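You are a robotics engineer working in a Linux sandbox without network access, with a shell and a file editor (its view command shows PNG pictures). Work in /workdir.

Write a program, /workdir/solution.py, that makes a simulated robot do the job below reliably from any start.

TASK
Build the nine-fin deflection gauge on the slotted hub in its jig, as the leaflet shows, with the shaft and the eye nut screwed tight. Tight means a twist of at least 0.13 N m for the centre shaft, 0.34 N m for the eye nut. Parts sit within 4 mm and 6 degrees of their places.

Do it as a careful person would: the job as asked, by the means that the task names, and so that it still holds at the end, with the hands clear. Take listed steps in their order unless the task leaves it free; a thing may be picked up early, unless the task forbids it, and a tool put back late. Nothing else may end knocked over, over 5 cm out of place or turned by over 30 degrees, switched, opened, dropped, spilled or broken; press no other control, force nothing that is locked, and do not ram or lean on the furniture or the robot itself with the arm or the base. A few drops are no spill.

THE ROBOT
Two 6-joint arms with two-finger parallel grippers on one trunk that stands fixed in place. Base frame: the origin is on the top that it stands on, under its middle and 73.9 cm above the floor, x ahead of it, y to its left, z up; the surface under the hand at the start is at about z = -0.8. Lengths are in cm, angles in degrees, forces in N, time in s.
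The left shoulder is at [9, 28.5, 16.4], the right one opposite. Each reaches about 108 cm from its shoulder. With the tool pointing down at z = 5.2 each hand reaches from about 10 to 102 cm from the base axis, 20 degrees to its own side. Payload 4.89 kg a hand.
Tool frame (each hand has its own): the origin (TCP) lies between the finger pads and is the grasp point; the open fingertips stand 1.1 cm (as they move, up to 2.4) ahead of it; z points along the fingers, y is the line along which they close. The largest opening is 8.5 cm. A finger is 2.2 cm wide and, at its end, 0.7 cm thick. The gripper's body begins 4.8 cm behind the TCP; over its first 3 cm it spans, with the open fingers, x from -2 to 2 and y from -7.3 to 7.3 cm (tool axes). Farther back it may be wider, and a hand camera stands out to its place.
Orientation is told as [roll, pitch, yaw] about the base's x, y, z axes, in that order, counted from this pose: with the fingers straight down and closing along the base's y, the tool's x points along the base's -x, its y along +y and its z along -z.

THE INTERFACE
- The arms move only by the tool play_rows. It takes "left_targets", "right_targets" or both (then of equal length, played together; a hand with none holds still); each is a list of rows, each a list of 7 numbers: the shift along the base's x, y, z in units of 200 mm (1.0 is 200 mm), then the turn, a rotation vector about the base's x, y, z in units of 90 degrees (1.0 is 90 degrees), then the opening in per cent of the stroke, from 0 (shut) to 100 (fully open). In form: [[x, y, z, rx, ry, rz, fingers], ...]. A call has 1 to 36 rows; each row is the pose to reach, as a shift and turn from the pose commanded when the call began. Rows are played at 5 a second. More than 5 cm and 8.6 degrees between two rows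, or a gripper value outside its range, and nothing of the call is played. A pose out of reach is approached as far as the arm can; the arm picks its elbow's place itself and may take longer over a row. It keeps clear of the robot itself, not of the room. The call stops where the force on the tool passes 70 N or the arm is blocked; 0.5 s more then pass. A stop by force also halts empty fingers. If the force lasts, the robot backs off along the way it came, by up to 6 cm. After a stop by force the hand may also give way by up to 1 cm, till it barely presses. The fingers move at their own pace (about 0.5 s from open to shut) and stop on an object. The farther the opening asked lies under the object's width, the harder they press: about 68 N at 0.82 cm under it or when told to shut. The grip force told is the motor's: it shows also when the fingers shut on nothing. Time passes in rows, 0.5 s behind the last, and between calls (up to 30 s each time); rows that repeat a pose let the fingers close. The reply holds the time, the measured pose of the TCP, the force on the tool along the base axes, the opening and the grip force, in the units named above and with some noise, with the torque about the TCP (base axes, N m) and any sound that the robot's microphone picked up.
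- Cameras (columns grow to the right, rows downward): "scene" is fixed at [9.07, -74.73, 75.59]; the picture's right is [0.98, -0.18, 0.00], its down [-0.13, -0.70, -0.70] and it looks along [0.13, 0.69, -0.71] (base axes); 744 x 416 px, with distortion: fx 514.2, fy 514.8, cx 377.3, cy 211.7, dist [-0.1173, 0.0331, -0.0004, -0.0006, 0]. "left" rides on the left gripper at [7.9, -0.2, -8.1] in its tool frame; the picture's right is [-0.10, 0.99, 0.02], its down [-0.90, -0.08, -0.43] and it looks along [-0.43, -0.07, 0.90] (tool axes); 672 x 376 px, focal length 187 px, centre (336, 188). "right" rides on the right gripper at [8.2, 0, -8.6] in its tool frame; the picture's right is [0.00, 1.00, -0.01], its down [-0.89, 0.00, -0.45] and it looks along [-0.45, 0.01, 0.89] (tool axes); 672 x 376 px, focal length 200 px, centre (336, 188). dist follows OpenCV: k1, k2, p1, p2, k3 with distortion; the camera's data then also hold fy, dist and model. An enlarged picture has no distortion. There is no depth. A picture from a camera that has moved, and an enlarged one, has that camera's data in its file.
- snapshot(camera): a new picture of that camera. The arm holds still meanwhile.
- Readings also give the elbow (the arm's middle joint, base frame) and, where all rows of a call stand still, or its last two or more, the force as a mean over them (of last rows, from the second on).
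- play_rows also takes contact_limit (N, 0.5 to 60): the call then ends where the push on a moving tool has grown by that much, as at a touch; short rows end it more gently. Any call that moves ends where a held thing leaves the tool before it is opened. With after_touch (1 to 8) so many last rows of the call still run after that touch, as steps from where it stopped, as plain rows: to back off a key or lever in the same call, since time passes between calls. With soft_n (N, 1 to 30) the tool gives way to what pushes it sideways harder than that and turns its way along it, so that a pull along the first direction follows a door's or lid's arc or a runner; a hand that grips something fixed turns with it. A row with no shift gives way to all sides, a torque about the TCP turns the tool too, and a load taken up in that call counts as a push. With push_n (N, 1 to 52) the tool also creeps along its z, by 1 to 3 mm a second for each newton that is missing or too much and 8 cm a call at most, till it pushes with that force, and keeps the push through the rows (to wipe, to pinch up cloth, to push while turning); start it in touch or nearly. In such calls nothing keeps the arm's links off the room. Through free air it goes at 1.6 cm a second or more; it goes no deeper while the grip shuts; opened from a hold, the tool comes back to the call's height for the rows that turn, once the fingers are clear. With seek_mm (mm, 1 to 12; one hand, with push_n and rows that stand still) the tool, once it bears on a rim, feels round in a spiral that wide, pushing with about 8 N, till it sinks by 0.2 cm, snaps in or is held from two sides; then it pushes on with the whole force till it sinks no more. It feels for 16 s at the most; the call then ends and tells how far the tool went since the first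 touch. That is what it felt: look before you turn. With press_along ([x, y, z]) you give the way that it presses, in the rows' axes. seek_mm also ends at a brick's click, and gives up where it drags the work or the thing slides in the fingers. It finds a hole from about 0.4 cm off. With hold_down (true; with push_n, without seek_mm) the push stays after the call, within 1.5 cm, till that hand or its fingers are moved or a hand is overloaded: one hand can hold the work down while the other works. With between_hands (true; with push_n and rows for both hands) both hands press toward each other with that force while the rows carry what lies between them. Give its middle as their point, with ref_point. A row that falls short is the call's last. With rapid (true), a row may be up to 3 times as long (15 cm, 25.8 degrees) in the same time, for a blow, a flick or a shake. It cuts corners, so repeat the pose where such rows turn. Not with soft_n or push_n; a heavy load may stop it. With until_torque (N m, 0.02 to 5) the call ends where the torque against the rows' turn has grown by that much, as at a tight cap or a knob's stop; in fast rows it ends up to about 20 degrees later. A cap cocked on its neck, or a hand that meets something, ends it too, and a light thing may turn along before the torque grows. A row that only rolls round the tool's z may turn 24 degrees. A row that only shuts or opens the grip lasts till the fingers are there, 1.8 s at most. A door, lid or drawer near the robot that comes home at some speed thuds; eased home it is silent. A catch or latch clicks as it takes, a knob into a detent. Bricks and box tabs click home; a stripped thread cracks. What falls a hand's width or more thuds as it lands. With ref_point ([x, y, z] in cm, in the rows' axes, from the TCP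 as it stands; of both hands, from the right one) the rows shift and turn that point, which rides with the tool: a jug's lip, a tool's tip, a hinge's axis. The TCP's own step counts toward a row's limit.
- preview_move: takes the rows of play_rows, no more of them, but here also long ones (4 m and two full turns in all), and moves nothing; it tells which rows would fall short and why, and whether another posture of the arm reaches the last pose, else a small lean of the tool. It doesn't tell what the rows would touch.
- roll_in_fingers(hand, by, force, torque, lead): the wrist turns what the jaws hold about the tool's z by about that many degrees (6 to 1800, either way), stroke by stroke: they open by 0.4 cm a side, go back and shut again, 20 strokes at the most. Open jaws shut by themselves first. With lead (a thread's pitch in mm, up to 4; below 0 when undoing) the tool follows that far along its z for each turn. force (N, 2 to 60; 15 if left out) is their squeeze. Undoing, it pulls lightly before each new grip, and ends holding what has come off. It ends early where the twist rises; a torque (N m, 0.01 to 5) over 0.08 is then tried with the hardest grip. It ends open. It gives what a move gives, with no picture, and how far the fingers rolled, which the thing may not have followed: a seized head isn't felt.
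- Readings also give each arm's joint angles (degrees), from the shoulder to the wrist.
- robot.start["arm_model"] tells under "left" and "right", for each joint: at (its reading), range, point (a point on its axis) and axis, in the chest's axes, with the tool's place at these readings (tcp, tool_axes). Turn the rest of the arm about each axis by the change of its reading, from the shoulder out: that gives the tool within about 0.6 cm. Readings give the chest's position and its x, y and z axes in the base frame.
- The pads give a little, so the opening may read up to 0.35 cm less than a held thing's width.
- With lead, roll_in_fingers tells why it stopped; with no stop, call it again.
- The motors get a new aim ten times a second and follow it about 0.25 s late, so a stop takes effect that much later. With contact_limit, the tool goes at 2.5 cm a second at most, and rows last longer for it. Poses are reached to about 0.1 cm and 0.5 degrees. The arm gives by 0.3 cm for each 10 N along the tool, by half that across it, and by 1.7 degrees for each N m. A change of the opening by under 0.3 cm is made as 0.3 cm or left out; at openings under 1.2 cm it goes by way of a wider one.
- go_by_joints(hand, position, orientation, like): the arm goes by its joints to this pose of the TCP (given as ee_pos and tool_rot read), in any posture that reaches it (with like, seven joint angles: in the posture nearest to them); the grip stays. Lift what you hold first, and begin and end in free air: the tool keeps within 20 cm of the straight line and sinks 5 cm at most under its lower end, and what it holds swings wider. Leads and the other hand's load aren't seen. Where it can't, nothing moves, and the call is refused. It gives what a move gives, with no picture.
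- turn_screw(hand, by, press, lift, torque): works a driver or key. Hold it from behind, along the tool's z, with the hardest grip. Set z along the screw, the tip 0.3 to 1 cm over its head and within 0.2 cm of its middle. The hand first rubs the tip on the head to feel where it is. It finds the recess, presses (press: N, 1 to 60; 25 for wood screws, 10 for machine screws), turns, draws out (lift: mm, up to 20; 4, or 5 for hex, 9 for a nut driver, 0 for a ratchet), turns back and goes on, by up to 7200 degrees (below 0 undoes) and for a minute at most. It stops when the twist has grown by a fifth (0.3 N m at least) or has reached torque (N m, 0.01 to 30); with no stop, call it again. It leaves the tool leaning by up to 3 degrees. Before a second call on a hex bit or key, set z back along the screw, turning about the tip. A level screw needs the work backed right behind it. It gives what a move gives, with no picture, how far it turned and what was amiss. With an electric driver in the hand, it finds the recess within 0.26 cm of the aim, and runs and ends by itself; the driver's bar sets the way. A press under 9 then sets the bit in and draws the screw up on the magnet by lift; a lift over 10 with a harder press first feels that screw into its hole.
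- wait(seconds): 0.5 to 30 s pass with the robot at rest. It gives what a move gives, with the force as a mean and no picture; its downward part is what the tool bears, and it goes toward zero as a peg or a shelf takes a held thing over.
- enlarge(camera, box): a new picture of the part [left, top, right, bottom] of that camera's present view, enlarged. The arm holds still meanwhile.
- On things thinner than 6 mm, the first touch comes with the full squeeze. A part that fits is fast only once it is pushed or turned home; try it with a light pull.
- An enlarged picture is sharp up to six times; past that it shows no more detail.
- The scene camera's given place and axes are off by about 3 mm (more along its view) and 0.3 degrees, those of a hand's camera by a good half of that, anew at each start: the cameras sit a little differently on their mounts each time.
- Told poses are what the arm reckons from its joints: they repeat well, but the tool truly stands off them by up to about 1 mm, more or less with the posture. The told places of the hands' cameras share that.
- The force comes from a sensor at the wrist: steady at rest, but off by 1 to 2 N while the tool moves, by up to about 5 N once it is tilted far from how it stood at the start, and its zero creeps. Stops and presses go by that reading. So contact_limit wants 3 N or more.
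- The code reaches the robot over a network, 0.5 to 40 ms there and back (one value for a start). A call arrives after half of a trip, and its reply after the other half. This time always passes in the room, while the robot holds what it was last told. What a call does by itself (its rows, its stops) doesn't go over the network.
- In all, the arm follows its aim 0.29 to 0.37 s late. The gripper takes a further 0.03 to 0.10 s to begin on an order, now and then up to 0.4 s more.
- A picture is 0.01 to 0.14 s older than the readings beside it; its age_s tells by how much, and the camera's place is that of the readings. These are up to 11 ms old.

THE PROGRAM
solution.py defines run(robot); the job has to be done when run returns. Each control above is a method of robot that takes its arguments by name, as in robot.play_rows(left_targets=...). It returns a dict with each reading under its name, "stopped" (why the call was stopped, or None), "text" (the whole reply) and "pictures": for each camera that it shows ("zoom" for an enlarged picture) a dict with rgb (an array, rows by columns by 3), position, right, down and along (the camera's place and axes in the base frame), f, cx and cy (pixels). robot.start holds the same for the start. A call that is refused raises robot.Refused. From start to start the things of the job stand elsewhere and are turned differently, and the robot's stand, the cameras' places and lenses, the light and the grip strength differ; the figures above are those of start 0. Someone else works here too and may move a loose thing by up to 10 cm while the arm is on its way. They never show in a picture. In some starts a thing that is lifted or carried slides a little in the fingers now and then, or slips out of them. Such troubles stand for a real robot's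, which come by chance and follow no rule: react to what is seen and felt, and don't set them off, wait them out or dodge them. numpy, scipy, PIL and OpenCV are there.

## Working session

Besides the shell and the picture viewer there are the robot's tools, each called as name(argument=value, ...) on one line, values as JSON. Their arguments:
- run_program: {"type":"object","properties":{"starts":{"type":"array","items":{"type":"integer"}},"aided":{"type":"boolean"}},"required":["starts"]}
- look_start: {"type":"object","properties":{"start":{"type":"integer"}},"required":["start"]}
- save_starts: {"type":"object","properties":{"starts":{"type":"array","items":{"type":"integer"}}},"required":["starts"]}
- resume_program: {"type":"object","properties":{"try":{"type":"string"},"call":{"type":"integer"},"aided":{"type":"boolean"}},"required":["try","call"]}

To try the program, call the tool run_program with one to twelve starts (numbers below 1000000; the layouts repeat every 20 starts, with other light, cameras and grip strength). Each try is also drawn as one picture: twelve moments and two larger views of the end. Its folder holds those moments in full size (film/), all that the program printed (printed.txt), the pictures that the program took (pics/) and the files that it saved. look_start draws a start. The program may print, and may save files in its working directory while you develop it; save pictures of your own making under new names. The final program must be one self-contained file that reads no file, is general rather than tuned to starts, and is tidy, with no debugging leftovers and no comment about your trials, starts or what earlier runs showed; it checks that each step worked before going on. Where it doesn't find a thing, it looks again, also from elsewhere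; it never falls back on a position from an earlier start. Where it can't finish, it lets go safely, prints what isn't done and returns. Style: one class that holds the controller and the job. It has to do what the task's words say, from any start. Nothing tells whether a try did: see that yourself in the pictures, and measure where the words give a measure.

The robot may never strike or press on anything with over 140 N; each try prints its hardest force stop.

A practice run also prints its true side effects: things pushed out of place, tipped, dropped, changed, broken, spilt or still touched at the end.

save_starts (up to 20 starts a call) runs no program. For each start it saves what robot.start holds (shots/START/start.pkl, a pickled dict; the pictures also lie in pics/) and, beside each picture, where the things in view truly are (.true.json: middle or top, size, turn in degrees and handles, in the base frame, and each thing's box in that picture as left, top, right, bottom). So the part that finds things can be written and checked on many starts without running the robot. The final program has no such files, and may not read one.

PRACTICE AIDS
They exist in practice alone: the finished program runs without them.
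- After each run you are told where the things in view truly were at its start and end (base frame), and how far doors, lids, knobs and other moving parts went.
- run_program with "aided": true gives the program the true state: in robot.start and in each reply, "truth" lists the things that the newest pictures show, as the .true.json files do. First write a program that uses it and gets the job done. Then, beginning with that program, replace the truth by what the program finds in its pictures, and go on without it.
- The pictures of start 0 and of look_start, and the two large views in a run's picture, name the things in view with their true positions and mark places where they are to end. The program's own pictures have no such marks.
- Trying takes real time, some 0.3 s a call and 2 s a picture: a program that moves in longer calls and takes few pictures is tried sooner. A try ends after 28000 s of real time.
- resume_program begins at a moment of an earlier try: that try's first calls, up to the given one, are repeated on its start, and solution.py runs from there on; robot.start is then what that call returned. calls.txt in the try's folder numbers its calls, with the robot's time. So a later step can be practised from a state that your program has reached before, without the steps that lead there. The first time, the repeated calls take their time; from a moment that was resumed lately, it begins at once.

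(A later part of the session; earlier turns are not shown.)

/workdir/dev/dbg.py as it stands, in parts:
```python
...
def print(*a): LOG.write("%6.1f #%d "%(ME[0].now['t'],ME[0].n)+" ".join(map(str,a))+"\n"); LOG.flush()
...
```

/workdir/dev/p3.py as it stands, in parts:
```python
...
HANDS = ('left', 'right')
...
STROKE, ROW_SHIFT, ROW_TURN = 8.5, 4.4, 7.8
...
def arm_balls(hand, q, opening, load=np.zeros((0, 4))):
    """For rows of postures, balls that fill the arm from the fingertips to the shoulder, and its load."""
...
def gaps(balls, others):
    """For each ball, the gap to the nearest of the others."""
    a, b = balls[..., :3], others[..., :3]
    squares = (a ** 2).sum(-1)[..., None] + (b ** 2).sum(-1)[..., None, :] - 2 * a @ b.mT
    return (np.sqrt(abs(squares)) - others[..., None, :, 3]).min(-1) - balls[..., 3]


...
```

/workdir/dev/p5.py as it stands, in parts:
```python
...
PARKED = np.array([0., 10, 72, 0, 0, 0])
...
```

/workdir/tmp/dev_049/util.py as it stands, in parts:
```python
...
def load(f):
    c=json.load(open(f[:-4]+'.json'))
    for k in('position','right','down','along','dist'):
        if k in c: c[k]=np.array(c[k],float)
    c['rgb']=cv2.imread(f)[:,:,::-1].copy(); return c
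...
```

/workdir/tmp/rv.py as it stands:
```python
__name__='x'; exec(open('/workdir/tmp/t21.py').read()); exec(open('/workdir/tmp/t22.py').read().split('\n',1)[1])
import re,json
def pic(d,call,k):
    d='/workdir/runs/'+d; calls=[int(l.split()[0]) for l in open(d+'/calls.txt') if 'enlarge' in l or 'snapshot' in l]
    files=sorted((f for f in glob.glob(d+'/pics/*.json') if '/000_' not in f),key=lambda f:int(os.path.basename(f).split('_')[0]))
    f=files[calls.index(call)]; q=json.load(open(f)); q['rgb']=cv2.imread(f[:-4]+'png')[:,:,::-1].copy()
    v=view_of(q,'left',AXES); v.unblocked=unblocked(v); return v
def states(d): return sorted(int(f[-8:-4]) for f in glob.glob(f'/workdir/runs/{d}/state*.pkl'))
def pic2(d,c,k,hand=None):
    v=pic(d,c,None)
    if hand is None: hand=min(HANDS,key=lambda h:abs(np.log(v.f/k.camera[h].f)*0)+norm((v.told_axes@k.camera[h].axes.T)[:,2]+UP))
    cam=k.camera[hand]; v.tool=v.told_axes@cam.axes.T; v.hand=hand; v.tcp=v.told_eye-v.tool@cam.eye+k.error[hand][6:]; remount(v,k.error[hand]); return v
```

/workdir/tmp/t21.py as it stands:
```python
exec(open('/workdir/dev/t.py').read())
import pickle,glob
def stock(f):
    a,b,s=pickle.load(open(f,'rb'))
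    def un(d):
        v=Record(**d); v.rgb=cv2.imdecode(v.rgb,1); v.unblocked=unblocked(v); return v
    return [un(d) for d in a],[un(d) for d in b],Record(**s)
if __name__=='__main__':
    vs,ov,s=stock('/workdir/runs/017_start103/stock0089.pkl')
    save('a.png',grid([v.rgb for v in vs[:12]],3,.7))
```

View /workdir/tmp/ends_054.png

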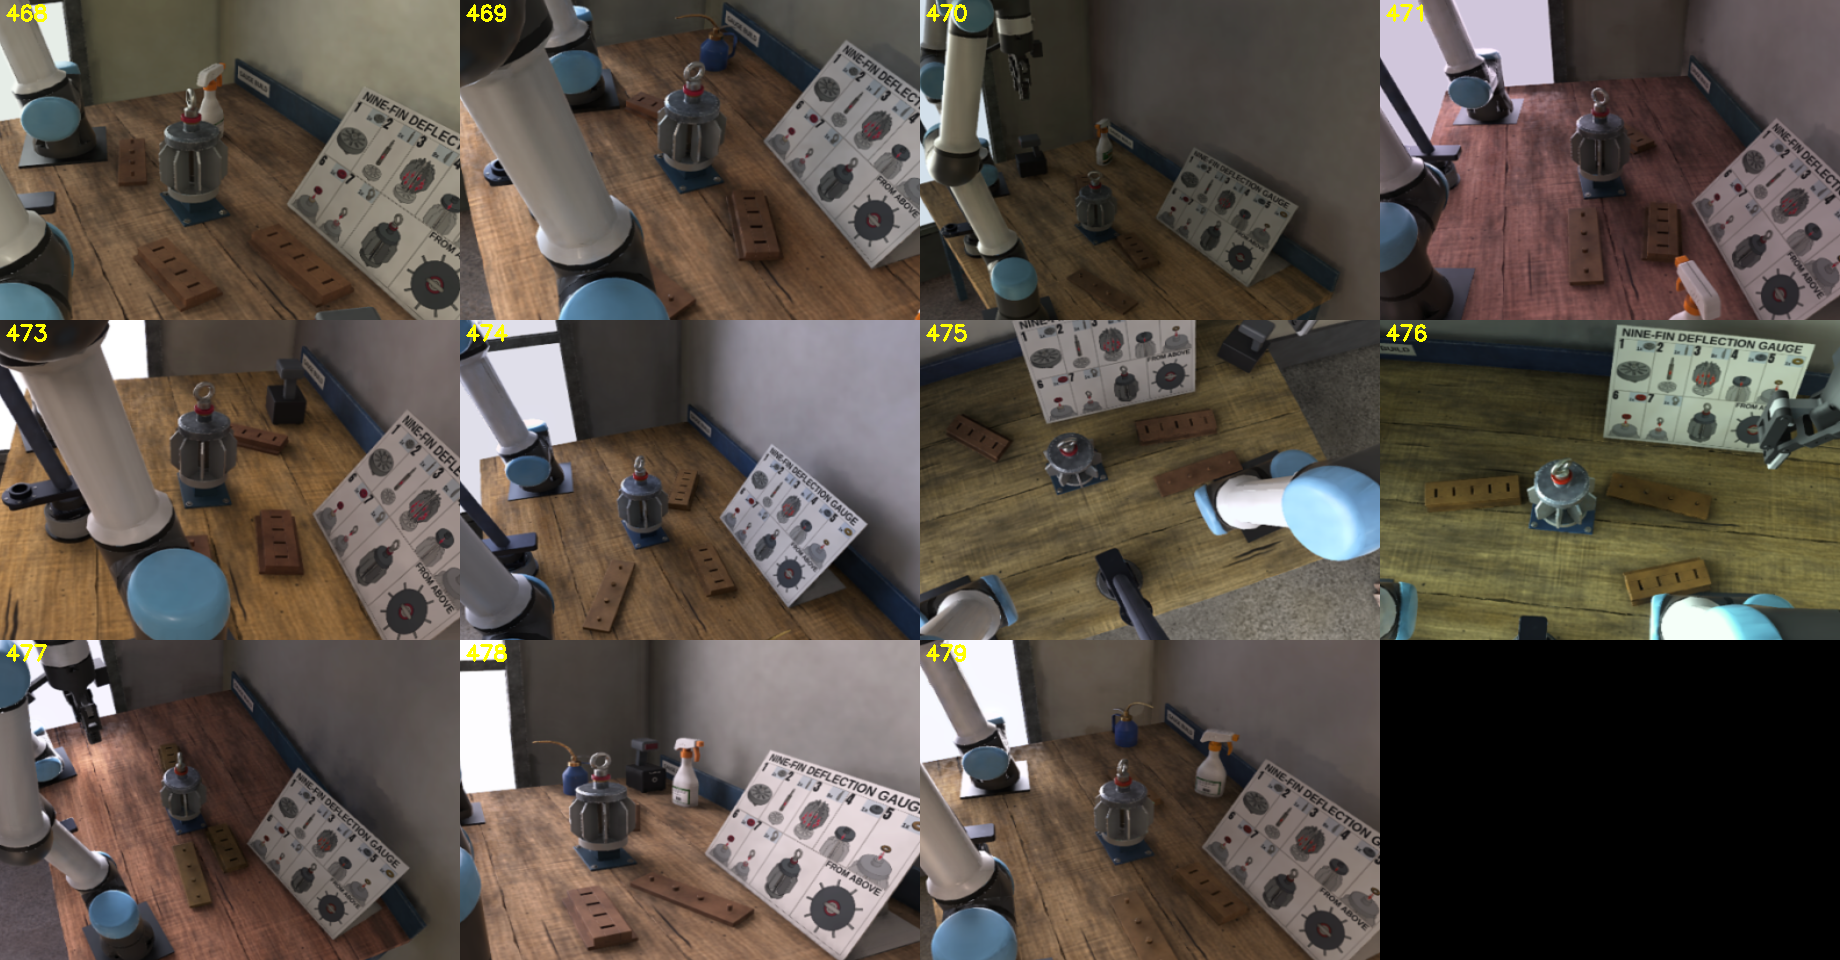

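View /workdir/runs/054_start470/film.png

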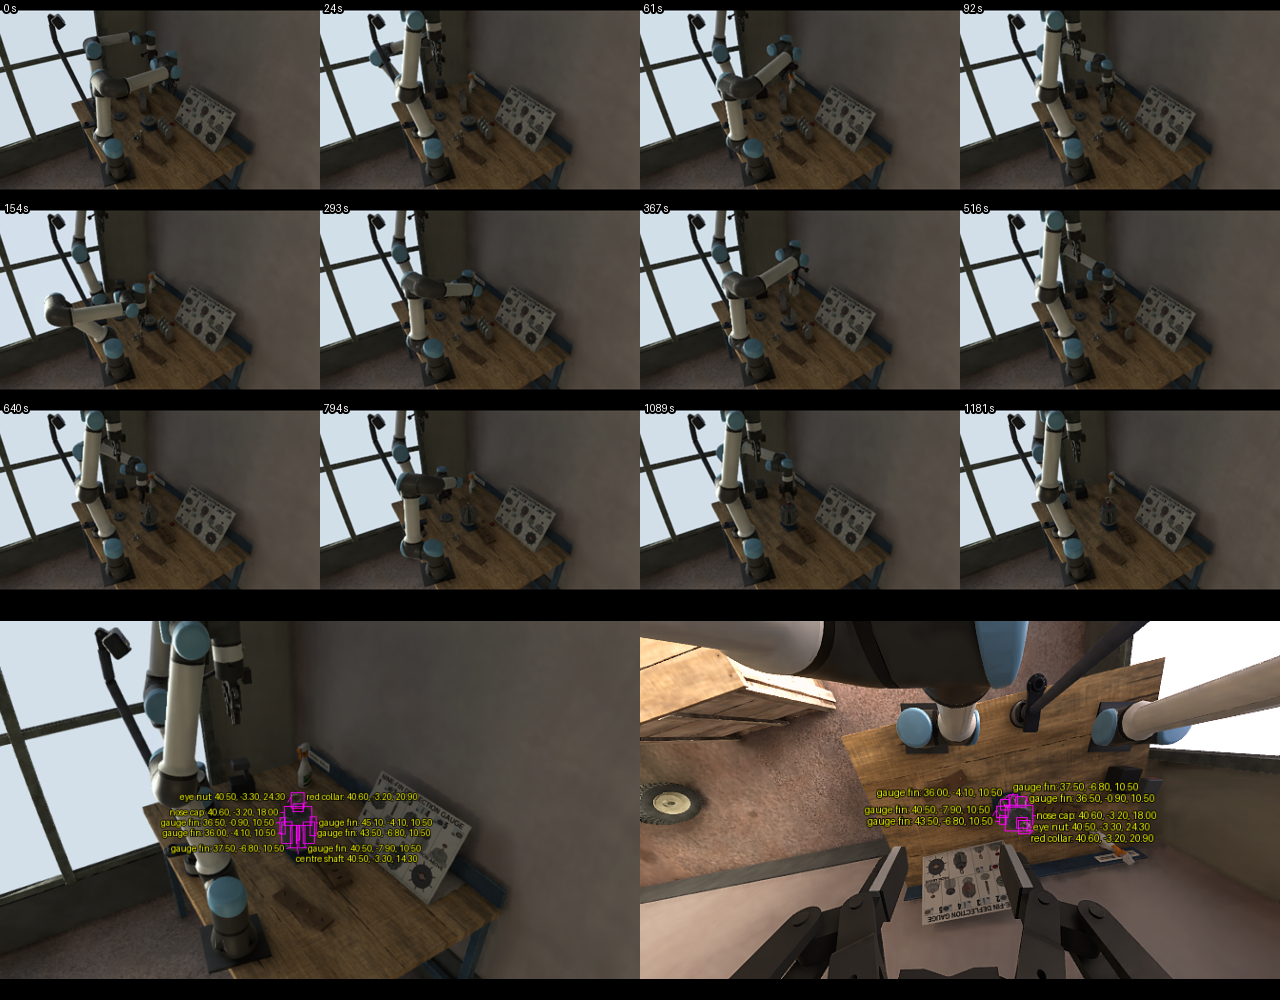

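```bash
cd /workdir; for d in runs/053_*; do echo "${d##*start} nut $(grep twist $d/log.txt | grep spin | tail -1 | awk '{print $4}') shaft $(grep -c 'rose to the torque' $d/log.txt)"; done | tr '\n' ';'; grep -h 'rose to the torque' runs/053_start461/log.txt | cut -c1-260; cmp solution.py tmp/final_054.py
```

```text
461 nut 0.53 shaft 1;462 nut 0.53 shaft 1;463 nut 0.54 shaft 1;464 nut 0.51 shaft 1;465 nut 0.52 shaft 1;466 nut 0.52 shaft 1;467 nut 0.59 shaft 1;472 nut 0.53 shaft 1;485 nut 0.55 shaft 1;492 nut 0.57 shaft 1; 277.6 #121    > roll_in_fingers ['fingers rolled: 188.0', 'strokes: 4', 'stopped: the twist at the wrist rose to the torque asked for']
```

run_program(starts=[480,481,482,483,484,486,487,505,512])

```text
start 480: the program ran to its end; ended at 1078 s after 519 calls; force stops 0; side effects: none; picture: runs/055_start480/film.png
truly, at the start (base frame, cm): gauge fin middle [28.7, -17.6, 6.9], turned 21.0 degrees; gauge fin middle [27.4, -14.0, 6.9], turned 21.0 degrees; gauge fin middle [26.0, -10.4, 6.9], turned 21.0 degrees; gauge fin middle [24.7, -6.8, 6.9], turned 21.0 degrees; gauge fin middle [23.3, -3.3, 6.9], turned 21.0 degrees; gauge fin middle [28.7, 4.7, 6.9], turned -153.0 degrees; gauge fin middle [30.4, 1.2, 6.9], turned -153.0 degrees; gauge fin middle [32.2, -2.2, 6.9], turned -153.0 degrees; gauge fin middle [33.9, -5.6, 6.9], turned -153.0 degrees; nose cap middle [8.5, 13.3, 1.2], turned 93.0 degrees; brass washer middle [43.6, 17.1, -0.5], turned 125.0 degrees; red collar middle [18.5, -30.0, -0.3], turned 41.0 degrees; centre shaft middle [25.2, 33.0, 8.5], turned 136.0 degrees; eye nut middle [12.3, 0.0, 0.2], turned 14.0 degrees; leaflet middle [54.7, -13.3, 11.6], turned -70.0 degrees; alcohol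 spray trigger middle [55.9, 31.4, 17.1], turned to -0.0 degrees (shut 0.0, open 20.0)
truly, at the end (base frame, cm): gauge fin middle [21.9, 18.0, 10.5], turned 149.0 degrees; gauge fin middle [21.3, 15.1, 10.5], turned -171.0 degrees; gauge fin middle [22.7, 12.6, 10.5], turned -131.0 degrees; gauge fin middle [25.4, 11.5, 10.5], turned -92.0 degrees; gauge fin middle [29.7, 14.9, 10.5], turned -12.0 degrees; gauge fin middle [27.1, 19.7, 10.5], turned 68.0 degrees; gauge fin middle [29.3, 17.8, 10.5], turned 28.0 degrees; gauge fin middle [24.2, 19.8, 10.5], turned 108.0 degrees; gauge fin middle [28.1, 12.4, 10.5], turned -52.0 degrees; nose cap middle [25.5, 15.8, 17.9], turned 121.0 degrees; brass washer middle [25.5, 15.7, 20.1], turned 112.0 degrees; red collar middle [25.5, 15.8, 20.8], turned 67.0 degrees; centre shaft middle [25.5, 15.8, 14.3], turned -91.0 degrees; eye nut middle [25.5, 15.8, 24.1], turned -14.0 degrees
truly, parts that move: alcohol spray trigger turns from 0 (shut) to 20 (open) degrees: -0 at the start, -0 to -0 on the way, -0 at the end
The gauge is built, with the shaft and the eye nut tight.

start 481: the program ran to its end; ended at 1043 s after 499 calls; force stops 0; side effects: none; picture: runs/055_start481/film.png
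truly, at the start (base frame, cm): gauge fin middle [32.1, -16.8, 7.4], turned -155.0 degrees; gauge fin middle [33.7, -20.3, 7.4], turned -155.0 degrees; gauge fin middle [35.3, -23.7, 7.4], turned -155.0 degrees; gauge fin middle [37.0, -27.2, 7.4], turned -155.0 degrees; gauge fin middle [38.6, -30.7, 7.4], turned -155.0 degrees; gauge fin middle [45.0, -11.2, 7.4], turned -164.0 degrees; gauge fin middle [46.1, -14.9, 7.4], turned -164.0 degrees; gauge fin middle [47.1, -18.6, 7.4], turned -164.0 degrees; gauge fin middle [48.1, -22.3, 7.4], turned -164.0 degrees; nose cap middle [20.5, 16.4, 1.8], turned 119.0 degrees; brass washer middle [25.4, -9.6, 0.1], turned -143.0 degrees; red collar middle [18.4, -24.5, 0.3], turned 39.0 degrees; centre shaft middle [51.0, 31.5, 8.9], turned 86.0 degrees; eye nut middle [32.8, -40.4, 0.8], turned -31.0 degrees; leaflet middle [66.3, -18.4, 12.1], turned -78.0 degrees; parts board middle [52.5, 24.8, 1.1], turned -67.0 degrees
truly, at the end (base frame, cm): gauge fin middle [40.5, -0.9, 10.8], turned -11.0 degrees; gauge fin middle [33.5, -3.3, 10.8], turned -131.0 degrees; gauge fin middle [32.2, -0.8, 10.8], turned -171.0 degrees; gauge fin middle [32.7, 2.0, 10.8], turned 149.0 degrees; gauge fin middle [40.1, 1.9, 10.8], turned 29.0 degrees; gauge fin middle [39.0, -3.4, 10.8], turned -51.0 degrees; gauge fin middle [36.2, -4.4, 10.8], turned -91.0 degrees; gauge fin middle [37.9, 3.9, 10.8], turned 69.0 degrees; gauge fin middle [34.9, 3.8, 10.8], turned 109.0 degrees; nose cap middle [36.3, -0.1, 18.0], turned 107.0 degrees; brass washer middle [36.3, -0.1, 20.1], turned -154.0 degrees; red collar middle [36.3, -0.1, 20.8], turned 27.0 degrees; centre shaft middle [36.3, -0.1, 14.5], turned -117.0 degrees; eye nut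 middle [36.3, -0.1, 24.0], turned 59.0 degrees
The gauge is built, with the shaft and the eye nut tight.

start 482: the program ran to its end; ended at 1179 s after 551 calls; force stops 0; side effects: none; picture: runs/055_start482/film.png
truly, at the start (base frame, cm): gauge fin middle [38.4, 36.1, 7.2], turned -173.0 degrees; gauge fin middle [38.8, 32.1, 7.2], turned -173.0 degrees; gauge fin middle [39.3, 28.0, 7.2], turned -173.0 degrees; gauge fin middle [39.8, 23.9, 7.2], turned -173.0 degrees; gauge fin middle [40.3, 19.8, 7.2], turned -173.0 degrees; gauge fin middle [35.3, -8.1, 7.2], turned -132.0 degrees; gauge fin middle [38.4, -10.9, 7.2], turned -132.0 degrees; gauge fin middle [41.4, -13.7, 7.2], turned -132.0 degrees; gauge fin middle [44.4, -16.4, 7.2], turned -132.0 degrees; nose cap middle [13.8, 12.3, 1.2], turned 95.0 degrees; brass washer middle [6.6, -8.4, -0.5], turned -111.0 degrees; red collar middle [5.8, -18.2, -0.3], turned 170.0 degrees; centre shaft middle [25.6, -7.8, 8.8], turned -36.0 degrees; eye nut middle [32.3, -21.8, 0.2], turned -19.0 degrees; alcohol spray trigger middle [54.5, 46.4, 18.8], turned to -0.0 degrees (shut 0.0, open 20.0); alcohol spray middle [51.4, 46.7, 11.4], turned 174.0 degrees
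truly, at the end (base frame, cm): gauge fin middle [25.0, 9.3, 10.8], turned -173.0 degrees; gauge fin middle [25.7, 12.3, 10.8], turned 147.0 degrees; gauge fin middle [28.2, 14.2, 10.8], turned 107.0 degrees; gauge fin middle [33.6, 12.0, 10.8], turned 27.0 degrees; gauge fin middle [31.3, 14.0, 10.8], turned 67.0 degrees; gauge fin middle [32.3, 6.2, 10.8], turned -53.0 degrees; gauge fin middle [34.0, 8.8, 10.8], turned -13.0 degrees; gauge fin middle [29.4, 5.3, 10.8], turned -93.0 degrees; gauge fin middle [26.4, 6.5, 10.8], turned -133.0 degrees; nose cap middle [29.5, 9.8, 18.4], turned 123.0 degrees; brass washer middle [29.5, 9.8, 20.7], turned -165.0 degrees; red collar middle [29.5, 9.8, 21.4], turned -164.0 degrees; centre shaft middle [29.5, 9.8, 14.7], turned 96.0 degrees; eye nut middle [29.5, 9.8, 24.9], turned -47.0 degrees
truly, parts that move: alcohol spray trigger turns from 0 (shut) to 20 (open) degrees: -0 at the start, -0 to -0 on the way, -0 at the end
The gauge is built, with the shaft and the eye nut tight.

start 483: the program ran to its end; ended at 1398 s after 671 calls; force stops 0; side effects: none; picture: runs/055_start483/film.png
truly, at the start (base frame, cm): gauge fin middle [55.8, 32.0, 7.7], turned 137.0 degrees; gauge fin middle [52.8, 28.9, 7.7], turned 137.0 degrees; gauge fin middle [49.9, 25.7, 7.7], turned 137.0 degrees; gauge fin middle [47.0, 22.6, 7.7], turned 137.0 degrees; gauge fin middle [44.1, 19.4, 7.7], turned 137.0 degrees; gauge fin middle [49.3, -16.2, 7.7], turned -176.0 degrees; gauge fin middle [49.6, -20.4, 7.7], turned -176.0 degrees; gauge fin middle [50.0, -24.7, 7.7], turned -176.0 degrees; gauge fin middle [50.3, -29.0, 7.7], turned -176.0 degrees; nose cap middle [30.7, 23.0, 1.8],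 turned 46.0 degrees; brass washer middle [52.0, -40.6, 0.0], turned -122.0 degrees; red collar middle [22.3, -37.2, 0.2], turned 75.0 degrees; centre shaft middle [35.0, -20.3, 9.4], turned -26.0 degrees; eye nut middle [33.1, -11.6, 0.8], turned 177.0 degrees; oil can middle [67.6, 51.8, 9.8], turned -104.0 degrees; fin holder middle [51.3, -22.5, 1.1], turned -86.0 degrees
truly, at the end (base frame, cm): gauge fin middle [36.0, -3.1, 11.4], turned -179.0 degrees; gauge fin middle [37.0, 0.0, 11.4], turned 142.0 degrees; gauge fin middle [39.8, 1.7, 11.4], turned 101.0 degrees; gauge fin middle [42.9, 1.2, 11.4], turned 62.0 degrees; gauge fin middle [45.1, -1.2, 11.4], turned 22.0 degrees; gauge fin middle [43.2, -7.0, 11.4], turned -58.0 degrees; gauge fin middle [45.2, -4.4, 11.4], turned -18.0 degrees; gauge fin middle [40.1, -7.6, 11.4], turned -98.0 degrees; gauge fin middle [37.1, -6.1, 11.4], turned -138.0 degrees; nose cap middle [40.7, -2.9, 19.0], turned 27.0 degrees; brass washer middle [40.7, -2.9, 21.3], turned -60.0 degrees; red collar middle [40.7, -2.9, 22.0], turned 138.0 degrees; centre shaft middle [40.7, -3.0, 15.3], turned 6.0 degrees; eye nut middle [40.7, -3.0, 25.5], turned 95.0 degrees
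fin: it isn't on its seat
fin: it slipped out of the fingers
eye nut: it slipped out of the fingers
The gauge is built, with the shaft and the eye nut tight.

start 484: the program ran to its end; ended at 1199 s after 580 calls; force stops 0; side effects: none; picture: runs/055_start484/film.png
truly, at the start (base frame, cm): gauge fin middle [52.6, 29.4, 8.2], turned 157.0 degrees; gauge fin middle [51.0, 25.5, 8.2], turned 157.0 degrees; gauge fin middle [49.3, 21.5, 8.2], turned 157.0 degrees; gauge fin middle [47.6, 17.6, 8.2], turned 157.0 degrees; gauge fin middle [46.0, 13.7, 8.2], turned 157.0 degrees; gauge fin middle [47.9, -21.3, 8.2], turned 178.0 degrees; gauge fin middle [47.7, -25.5, 8.2], turned 178.0 degrees; gauge fin middle [47.5, -29.8, 8.2], turned 178.0 degrees; gauge fin middle [47.4, -34.1, 8.2], turned 178.0 degrees; nose cap middle [15.8, 18.9, 2.0], turned 99.0 degrees; brass washer middle [54.5, -1.7, 0.1], turned 114.0 degrees; red collar middle [29.8, 11.7, 0.4], turned 91.0 degrees; centre shaft middle [26.6, -24.0, 9.9], turned -32.0 degrees; eye nut middle [39.0, -15.9, 0.9], turned -162.0 degrees; alcohol spray trigger middle [63.5, 9.1, 19.6], turned to -0.0 degrees (shut 0.0, open 20.0); alcohol spray middle [66.2, 10.9, 12.2], turned 35.0 degrees
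truly, at the end (base frame, cm): gauge fin middle [34.9, -1.7, 12.0], turned 170.0 degrees; gauge fin middle [36.5, 1.0, 12.0], turned 130.0 degrees; gauge fin middle [39.5, 2.2, 12.0], turned 90.0 degrees; gauge fin middle [44.2, -1.8, 12.0], turned 9.0 degrees; gauge fin middle [42.6, 1.1, 12.0], turned 50.0 degrees; gauge fin middle [43.6, -4.9, 12.0], turned -30.0 degrees; gauge fin middle [41.2, -7.0, 12.0], turned -70.0 degrees; gauge fin middle [37.9, -7.0, 12.0], turned -110.0 degrees; gauge fin middle [35.4, -4.9, 12.0], turned -150.0 degrees; nose cap middle [39.5, -2.6, 20.0], turned 109.0 degrees; brass washer middle [39.5, -2.6, 22.4], turned 125.0 degrees; red collar middle [39.5, -2.6, 23.1], turned 61.0 degrees; centre shaft middle [39.5, -2.5, 16.1], turned 63.0 degrees; eye nut middle [39.5, -2.5, 26.8], turned 100.0 degrees
truly, parts that move: alcohol spray trigger turns from 0 (shut) to 20 (open) degrees: -0 at the start, -0 to -0 on the way, -0 at the end
nose cap: it slipped out of the fingers
eye nut: it slipped out of the fingers
The gauge is built, with the shaft and the eye nut tight.

start 486: the program ran to its end; ended at 1040 s after 508 calls; force stops 0; side effects: none; picture: runs/055_start486/film.png
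truly, at the start (base frame, cm): gauge fin middle [39.1, -13.4, 6.5], turned 175.0 degrees; gauge fin middle [38.8, -17.2, 6.5], turned 175.0 degrees; gauge fin middle [38.4, -21.0, 6.5], turned 175.0 degrees; gauge fin middle [38.1, -24.8, 6.5], turned 175.0 degrees; gauge fin middle [37.8, -28.5, 6.5], turned 175.0 degrees; gauge fin middle [55.2, 20.7, 6.5], turned 142.0 degrees; gauge fin middle [52.9, 17.7, 6.5], turned 142.0 degrees; gauge fin middle [50.5, 14.7, 6.5], turned 142.0 degrees; gauge fin middle [48.2, 11.7, 6.5], turned 142.0 degrees; nose cap middle [19.1, 26.1, 1.0], turned 29.0 degrees; brass washer middle [45.1, 4.0, -0.7], turned 52.0 degrees; red collar middle [18.0, -27.7, -0.5], turned 34.0 degrees; centre shaft middle [23.0, -5.2, 8.0], turned 53.0 degrees; eye nut middle [27.0, -26.5, 0.4], turned -2.0 degrees; leaflet middle [58.3, -25.4, 11.1], turned -99.0 degrees; bar code scanner middle [51.4, 41.3, 7.3], turned -17.0 degrees
truly, at the end (base frame, cm): gauge fin middle [37.9, 3.2, 9.9], turned -32.0 degrees; gauge fin middle [35.7, 1.4, 9.9], turned -71.0 degrees; gauge fin middle [32.8, 1.5, 9.9], turned -112.0 degrees; gauge fin middle [30.2, 6.3, 9.9], turned 168.0 degrees; gauge fin middle [30.6, 3.5, 9.9], turned -152.0 degrees; gauge fin middle [31.7, 8.7, 9.9], turned 127.0 degrees; gauge fin middle [34.4, 9.6, 9.9], turned 88.0 degrees; gauge fin middle [38.5, 6.0, 9.9], turned 8.0 degrees; gauge fin middle [37.1, 8.6, 9.9], turned 48.0 degrees; nose cap middle [34.3, 5.5, 17.0], turned 36.0 degrees; brass washer middle [34.3, 5.5, 19.2], turned 100.0 degrees; red collar middle [34.3, 5.4, 19.8], turned 41.0 degrees; centre shaft middle [34.3, 5.4, 13.6], turned -104.0 degrees; eye nut middle [34.3, 5.4, 23.1], turned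 -58.0 degrees
truly, parts that move: alcohol spray trigger turns from 0 (shut) to 20 (open) degrees: -0 at the start, -0 to -0 on the way, -0 at the end
The gauge is built, with the shaft and the eye nut tight.

start 487: the program ran to its end; ended at 1087 s after 507 calls; force stops 0; side effects: none; picture: runs/055_start487/film.png
truly, at the start (base frame, cm): gauge fin middle [41.1, 25.2, 8.4], turned -173.0 degrees; gauge fin middle [41.6, 21.1, 8.4], turned -173.0 degrees; gauge fin middle [42.2, 17.0, 8.4], turned -173.0 degrees; gauge fin middle [42.7, 12.9, 8.4], turned -173.0 degrees; gauge fin middle [43.3, 8.7, 8.4], turned -173.0 degrees; gauge fin middle [38.3, -13.7, 8.4], turned -165.0 degrees; gauge fin middle [39.4, -17.7, 8.4], turned -165.0 degrees; gauge fin middle [40.4, -21.7, 8.4], turned -165.0 degrees; gauge fin middle [41.5, -25.7, 8.4], turned -165.0 degrees; nose cap middle [16.2, 20.6, 1.7], turned -81.0 degrees; brass washer middle [18.4, -27.6, -0.3], turned -141.0 degrees; red collar middle [25.9, -41.3, -0.1], turned -11.0 degrees; centre shaft middle [26.2, -17.7, 10.3], turned -71.0 degrees; eye nut middle [33.9, -40.7, 0.4], turned 72.0 degrees; leaflet middle [63.9, -25.2, 12.8], turned -83.0 degrees; fin holder middle [41.3, -19.4, 0.9], turned -75.0 degrees
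truly, at the end (base frame, cm): gauge fin middle [25.7, -5.3, 12.6], turned -168.0 degrees; gauge fin middle [26.1, -2.2, 12.6], turned 152.0 degrees; gauge fin middle [28.5, -0.1, 12.6], turned 112.0 degrees; gauge fin middle [31.6, 0.0, 12.6], turned 72.0 degrees; gauge fin middle [34.1, -1.9, 12.6], turned 32.0 degrees; gauge fin middle [33.2, -7.8, 12.6], turned -48.0 degrees; gauge fin middle [30.3, -9.0, 12.6], turned -89.0 degrees; gauge fin middle [34.7, -5.0, 12.6], turned -9.0 degrees; gauge fin middle [27.4, -8.0, 12.6], turned -128.0 degrees; nose cap middle [30.2, -4.4, 21.2], turned -89.0 degrees; brass washer middle [30.2, -4.4, 23.8], turned -151.0 degrees; red collar middle [30.2, -4.4, 24.6], turned 20.0 degrees; centre shaft middle [30.2, -4.4, 17.0], turned 97.0 degrees; eye nut middle [30.2, -4.4, 28.5], turned 32.0 degrees
The gauge is built, with the shaft and the eye nut tight.

start 505: the program ran to its end; ended at 1201 s after 549 calls; force stops 0; side effects: none; picture: runs/055_start505/film.png
truly, at the start (base frame, cm): gauge fin middle [37.5, -38.8, 7.2], turned -4.0 degrees; gauge fin middle [37.8, -35.0, 7.2], turned -4.0 degrees; gauge fin middle [38.0, -31.2, 7.2], turned -4.0 degrees; gauge fin middle [38.3, -27.4, 7.2], turned -4.0 degrees; gauge fin middle [38.6, -23.5, 7.2], turned -4.0 degrees; gauge fin middle [19.2, -33.2, 7.2], turned -153.0 degrees; gauge fin middle [21.0, -36.7, 7.2], turned -153.0 degrees; gauge fin middle [22.7, -40.1, 7.2], turned -153.0 degrees; gauge fin middle [24.4, -43.5, 7.2], turned -153.0 degrees; nose cap middle [18.9, 12.3, 1.7], turned 95.0 degrees; brass washer middle [4.0, -25.8, 0.0], turned 125.0 degrees; red collar middle [45.3, -39.5, 0.2], turned 48.0 degrees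; centre shaft middle [47.9, 2.1, 8.8], turned -87.0 degrees; eye nut middle [13.2, -18.4, 0.7], turned -83.0 degrees; fin holder middle [36.7, -31.1, 1.0], turned 86.0 degrees; leaflet middle [59.8, -35.1, 12.4], turned -90.0 degrees
truly, at the end (base frame, cm): gauge fin middle [30.5, -3.5, 10.7], turned 61.0 degrees; gauge fin middle [24.3, -7.2, 10.7], turned -179.0 degrees; gauge fin middle [27.8, -3.1, 10.7], turned 100.0 degrees; gauge fin middle [25.3, -4.5, 10.7], turned 141.0 degrees; gauge fin middle [30.6, -10.8, 10.7], turned -59.0 degrees; gauge fin middle [25.3, -9.9, 10.7], turned -140.0 degrees; gauge fin middle [27.8, -11.3, 10.7], turned -100.0 degrees; gauge fin middle [32.4, -5.7, 10.7], turned 20.0 degrees; gauge fin middle [32.4, -8.6, 10.7], turned -19.0 degrees; nose cap middle [28.4, -7.2, 17.8], turned 76.0 degrees; brass washer middle [28.5, -7.2, 19.9], turned 146.0 degrees; red collar middle [28.5, -7.2, 20.6], turned 106.0 degrees; centre shaft middle [28.5, -7.2, 14.3], turned -60.0 degrees; eye nut middle [28.5, -7.2, 23.8], turned -113.0 degrees
truly, parts that move: alcohol spray trigger turns from 0 (shut) to 20 (open) degrees: -0 at the start, -0 to -0 on the way, -0 at the end
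fin: the fingers met something beside it
fin: it slipped out of the fingers
The gauge is built, with the shaft and the eye nut tight.

start 512: the program ran to its end; ended at 1148 s after 528 calls; force stops 0; side effects: none; picture: runs/055_start512/film.png
truly, at the start (base frame, cm): gauge fin middle [28.9, 24.4, 6.8], turned 179.0 degrees; gauge fin middle [28.9, 20.6, 6.8], turned 179.0 degrees; gauge fin middle [28.8, 16.8, 6.8], turned 179.0 degrees; gauge fin middle [28.7, 13.0, 6.8], turned 179.0 degrees; gauge fin middle [28.6, 9.1, 6.8], turned 179.0 degrees; gauge fin middle [39.9, -24.1, 6.8], turned 174.0 degrees; gauge fin middle [39.5, -27.9, 6.8], turned 174.0 degrees; gauge fin middle [39.0, -31.7, 6.8], turned 174.0 degrees; gauge fin middle [38.6, -35.5, 6.8], turned 174.0 degrees; nose cap middle [13.0, 7.7, 1.4], turned 167.0 degrees; brass washer middle [31.1, -18.4, -0.2], turned 175.0 degrees; red collar middle [39.6, -2.4, 0.0], turned -92.0 degrees; eye nut middle [1.3, -24.5, 0.9], turned -147.0 degrees; leaflet middle [57.1, -34.0, 12.4], turned -94.0 degrees; fin holder middle [40.5, -30.0, 0.8], turned -96.0 degrees; slotted hub middle [29.8, -6.3, 3.9], turned -93.0 degrees
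truly, at the end (base frame, cm): gauge fin middle [25.6, -6.0, 10.1], turned 175.0 degrees; gauge fin middle [26.8, -3.3, 10.1], turned 135.0 degrees; gauge fin middle [29.5, -2.2, 10.1], turned 95.0 degrees; gauge fin middle [33.9, -5.2, 10.1], turned 15.0 degrees; gauge fin middle [32.3, -2.8, 10.1], turned 55.0 degrees; gauge fin middle [31.7, -10.2, 10.1], turned -65.0 degrees; gauge fin middle [33.7, -8.1, 10.1], turned -25.0 degrees; gauge fin middle [28.7, -10.4, 10.1], turned -105.0 degrees; gauge fin middle [26.4, -8.8, 10.1], turned -144.0 degrees; nose cap middle [29.8, -6.3, 17.0], turned -178.0 degrees; brass washer middle [29.8, -6.3, 19.1], turned -171.0 degrees; red collar middle [29.8, -6.3, 19.7], turned -157.0 degrees; centre shaft middle [29.8, -6.3, 13.6], turned 23.0 degrees; eye nut middle [29.8, -6.3, 22.8], turned -119.0 degrees
The gauge is built, with the shaft and the eye nut tight.
```

```bash
cd /workdir; cmp solution.py runs/055_start480/solution.py && echo same; cat runs/05[45]_*/printed.txt | sort | uniq -c; grep -l slipped runs/05[45]_*/printed.txt | wc -l; python - <<'E'
import cv2,glob,numpy as np
ims=[]
for d in sorted(glob.glob('runs/055_*')):
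    im=cv2.imread(sorted(glob.glob(d+'/film/*.png'))[-1]); im=cv2.resize(im,(744,416))[30:350,170:630].copy()
    cv2.putText(im,d[-3:],(5,20),0,.7,(0,255,255),2); ims.append(im)
cv2.imwrite('tmp/ends_055.png',np.vstack([np.hstack(ims[i:i+3]) for i in (0,3,6)]))
E
```

```text
same
     20 The gauge is built, with the shaft and the eye nut tight.
      3 eye nut: it slipped out of the fingers
      1 fin: it isn't on its seat
      5 fin: it slipped out of the fingers
      1 fin: the fingers met something beside it
      4 nose cap: it slipped out of the fingers
7
```

View /workdir/tmp/ends_055.png

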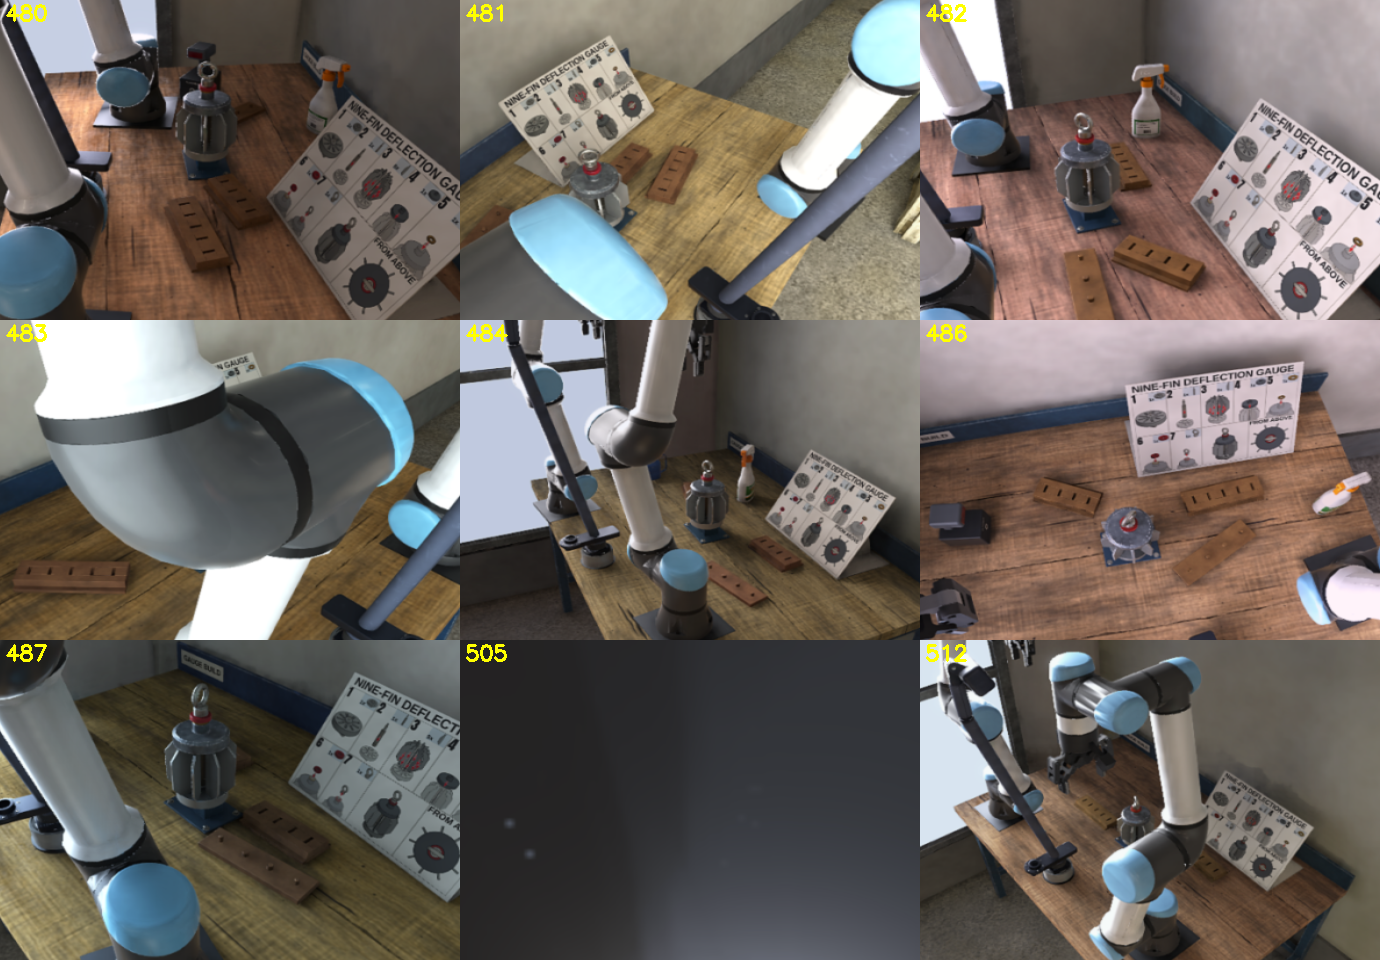

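```bash
cd /workdir; cat > tmp/t76.py <<'E'
__name__='x'; exec(open('/workdir/tmp/rv.py').read())
A={h:arm_balls(h,PARKED[None],STROKE)[0][0] for h in HANDS}; s=''
for d in sorted(glob.glob('/workdir/runs/05[45]_*')):
    p=np.array(json.load(open(d+'/pics/000_scene.json'))['position']); g=min(gaps(np.r_[p,0][None],A[h])[0] for h in HANDS)
    if g<25: s+='%s %s gap %.0f; '%(d[-3:],p.round(),g)
print(s)
ims=[]
for n in (483,505):
    f=sorted(glob.glob(f'/workdir/runs/055_start{n}/pics/*.png'),key=lambda f:int(os.path.basename(f).split('_')[0]))[-1]; ims.append(cv2.resize(cv2.imread(f),(480,270)))
F=sorted(glob.glob('/workdir/runs/055_start505/film/*.png')); ims+=[cv2.resize(cv2.imread(F[i]),(480,270)) for i in (0,)]
ims.append(cv2.resize(cv2.imread('/workdir/runs/055_start505/film.png')[620:980,640:],(480,270)))
cv2.imwrite('/workdir/tmp/v2.png',np.vstack([np.hstack(ims[:2]),np.hstack(ims[2:])]))
E
OMP_NUM_THREADS=1 python tmp/t76.py
```

```text
469 [  5. -70.  71.] gap 24; 475 [  1.   2. 104.] gap 24; 476 [ -6.  -7. 112.] gap 24; 481 [-17.  30.  84.] gap 18; 483 [-21.  55.  76.] gap 22; 486 [ 10.  13. 107.] gap 14; 505 [ 2. 40. 88.] gap -1; 
```

View /workdir/tmp/v2.png

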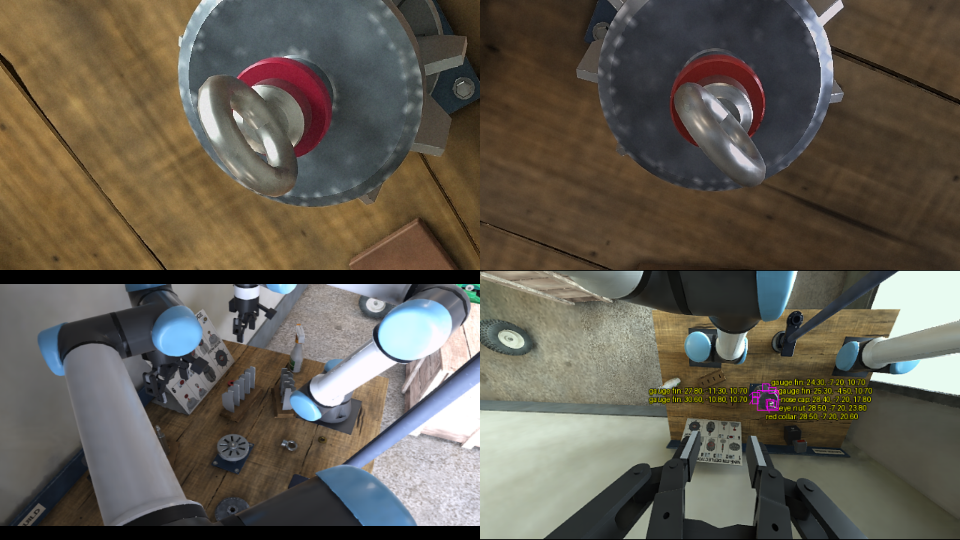

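```bash
cd /workdir; for d in runs/054_* runs/055_*; do cmp -s solution.py $d/solution.py || echo "differs: $d"; done; python -m py_compile solution.py && echo compiles; grep -cE "Dbg|pickle|truth|imwrite|\bopen\(" solution.py; grep -E "^class |^def run" solution.py
```

```text
compiles
0
class GaugeBuilder:
def run(robot):
```

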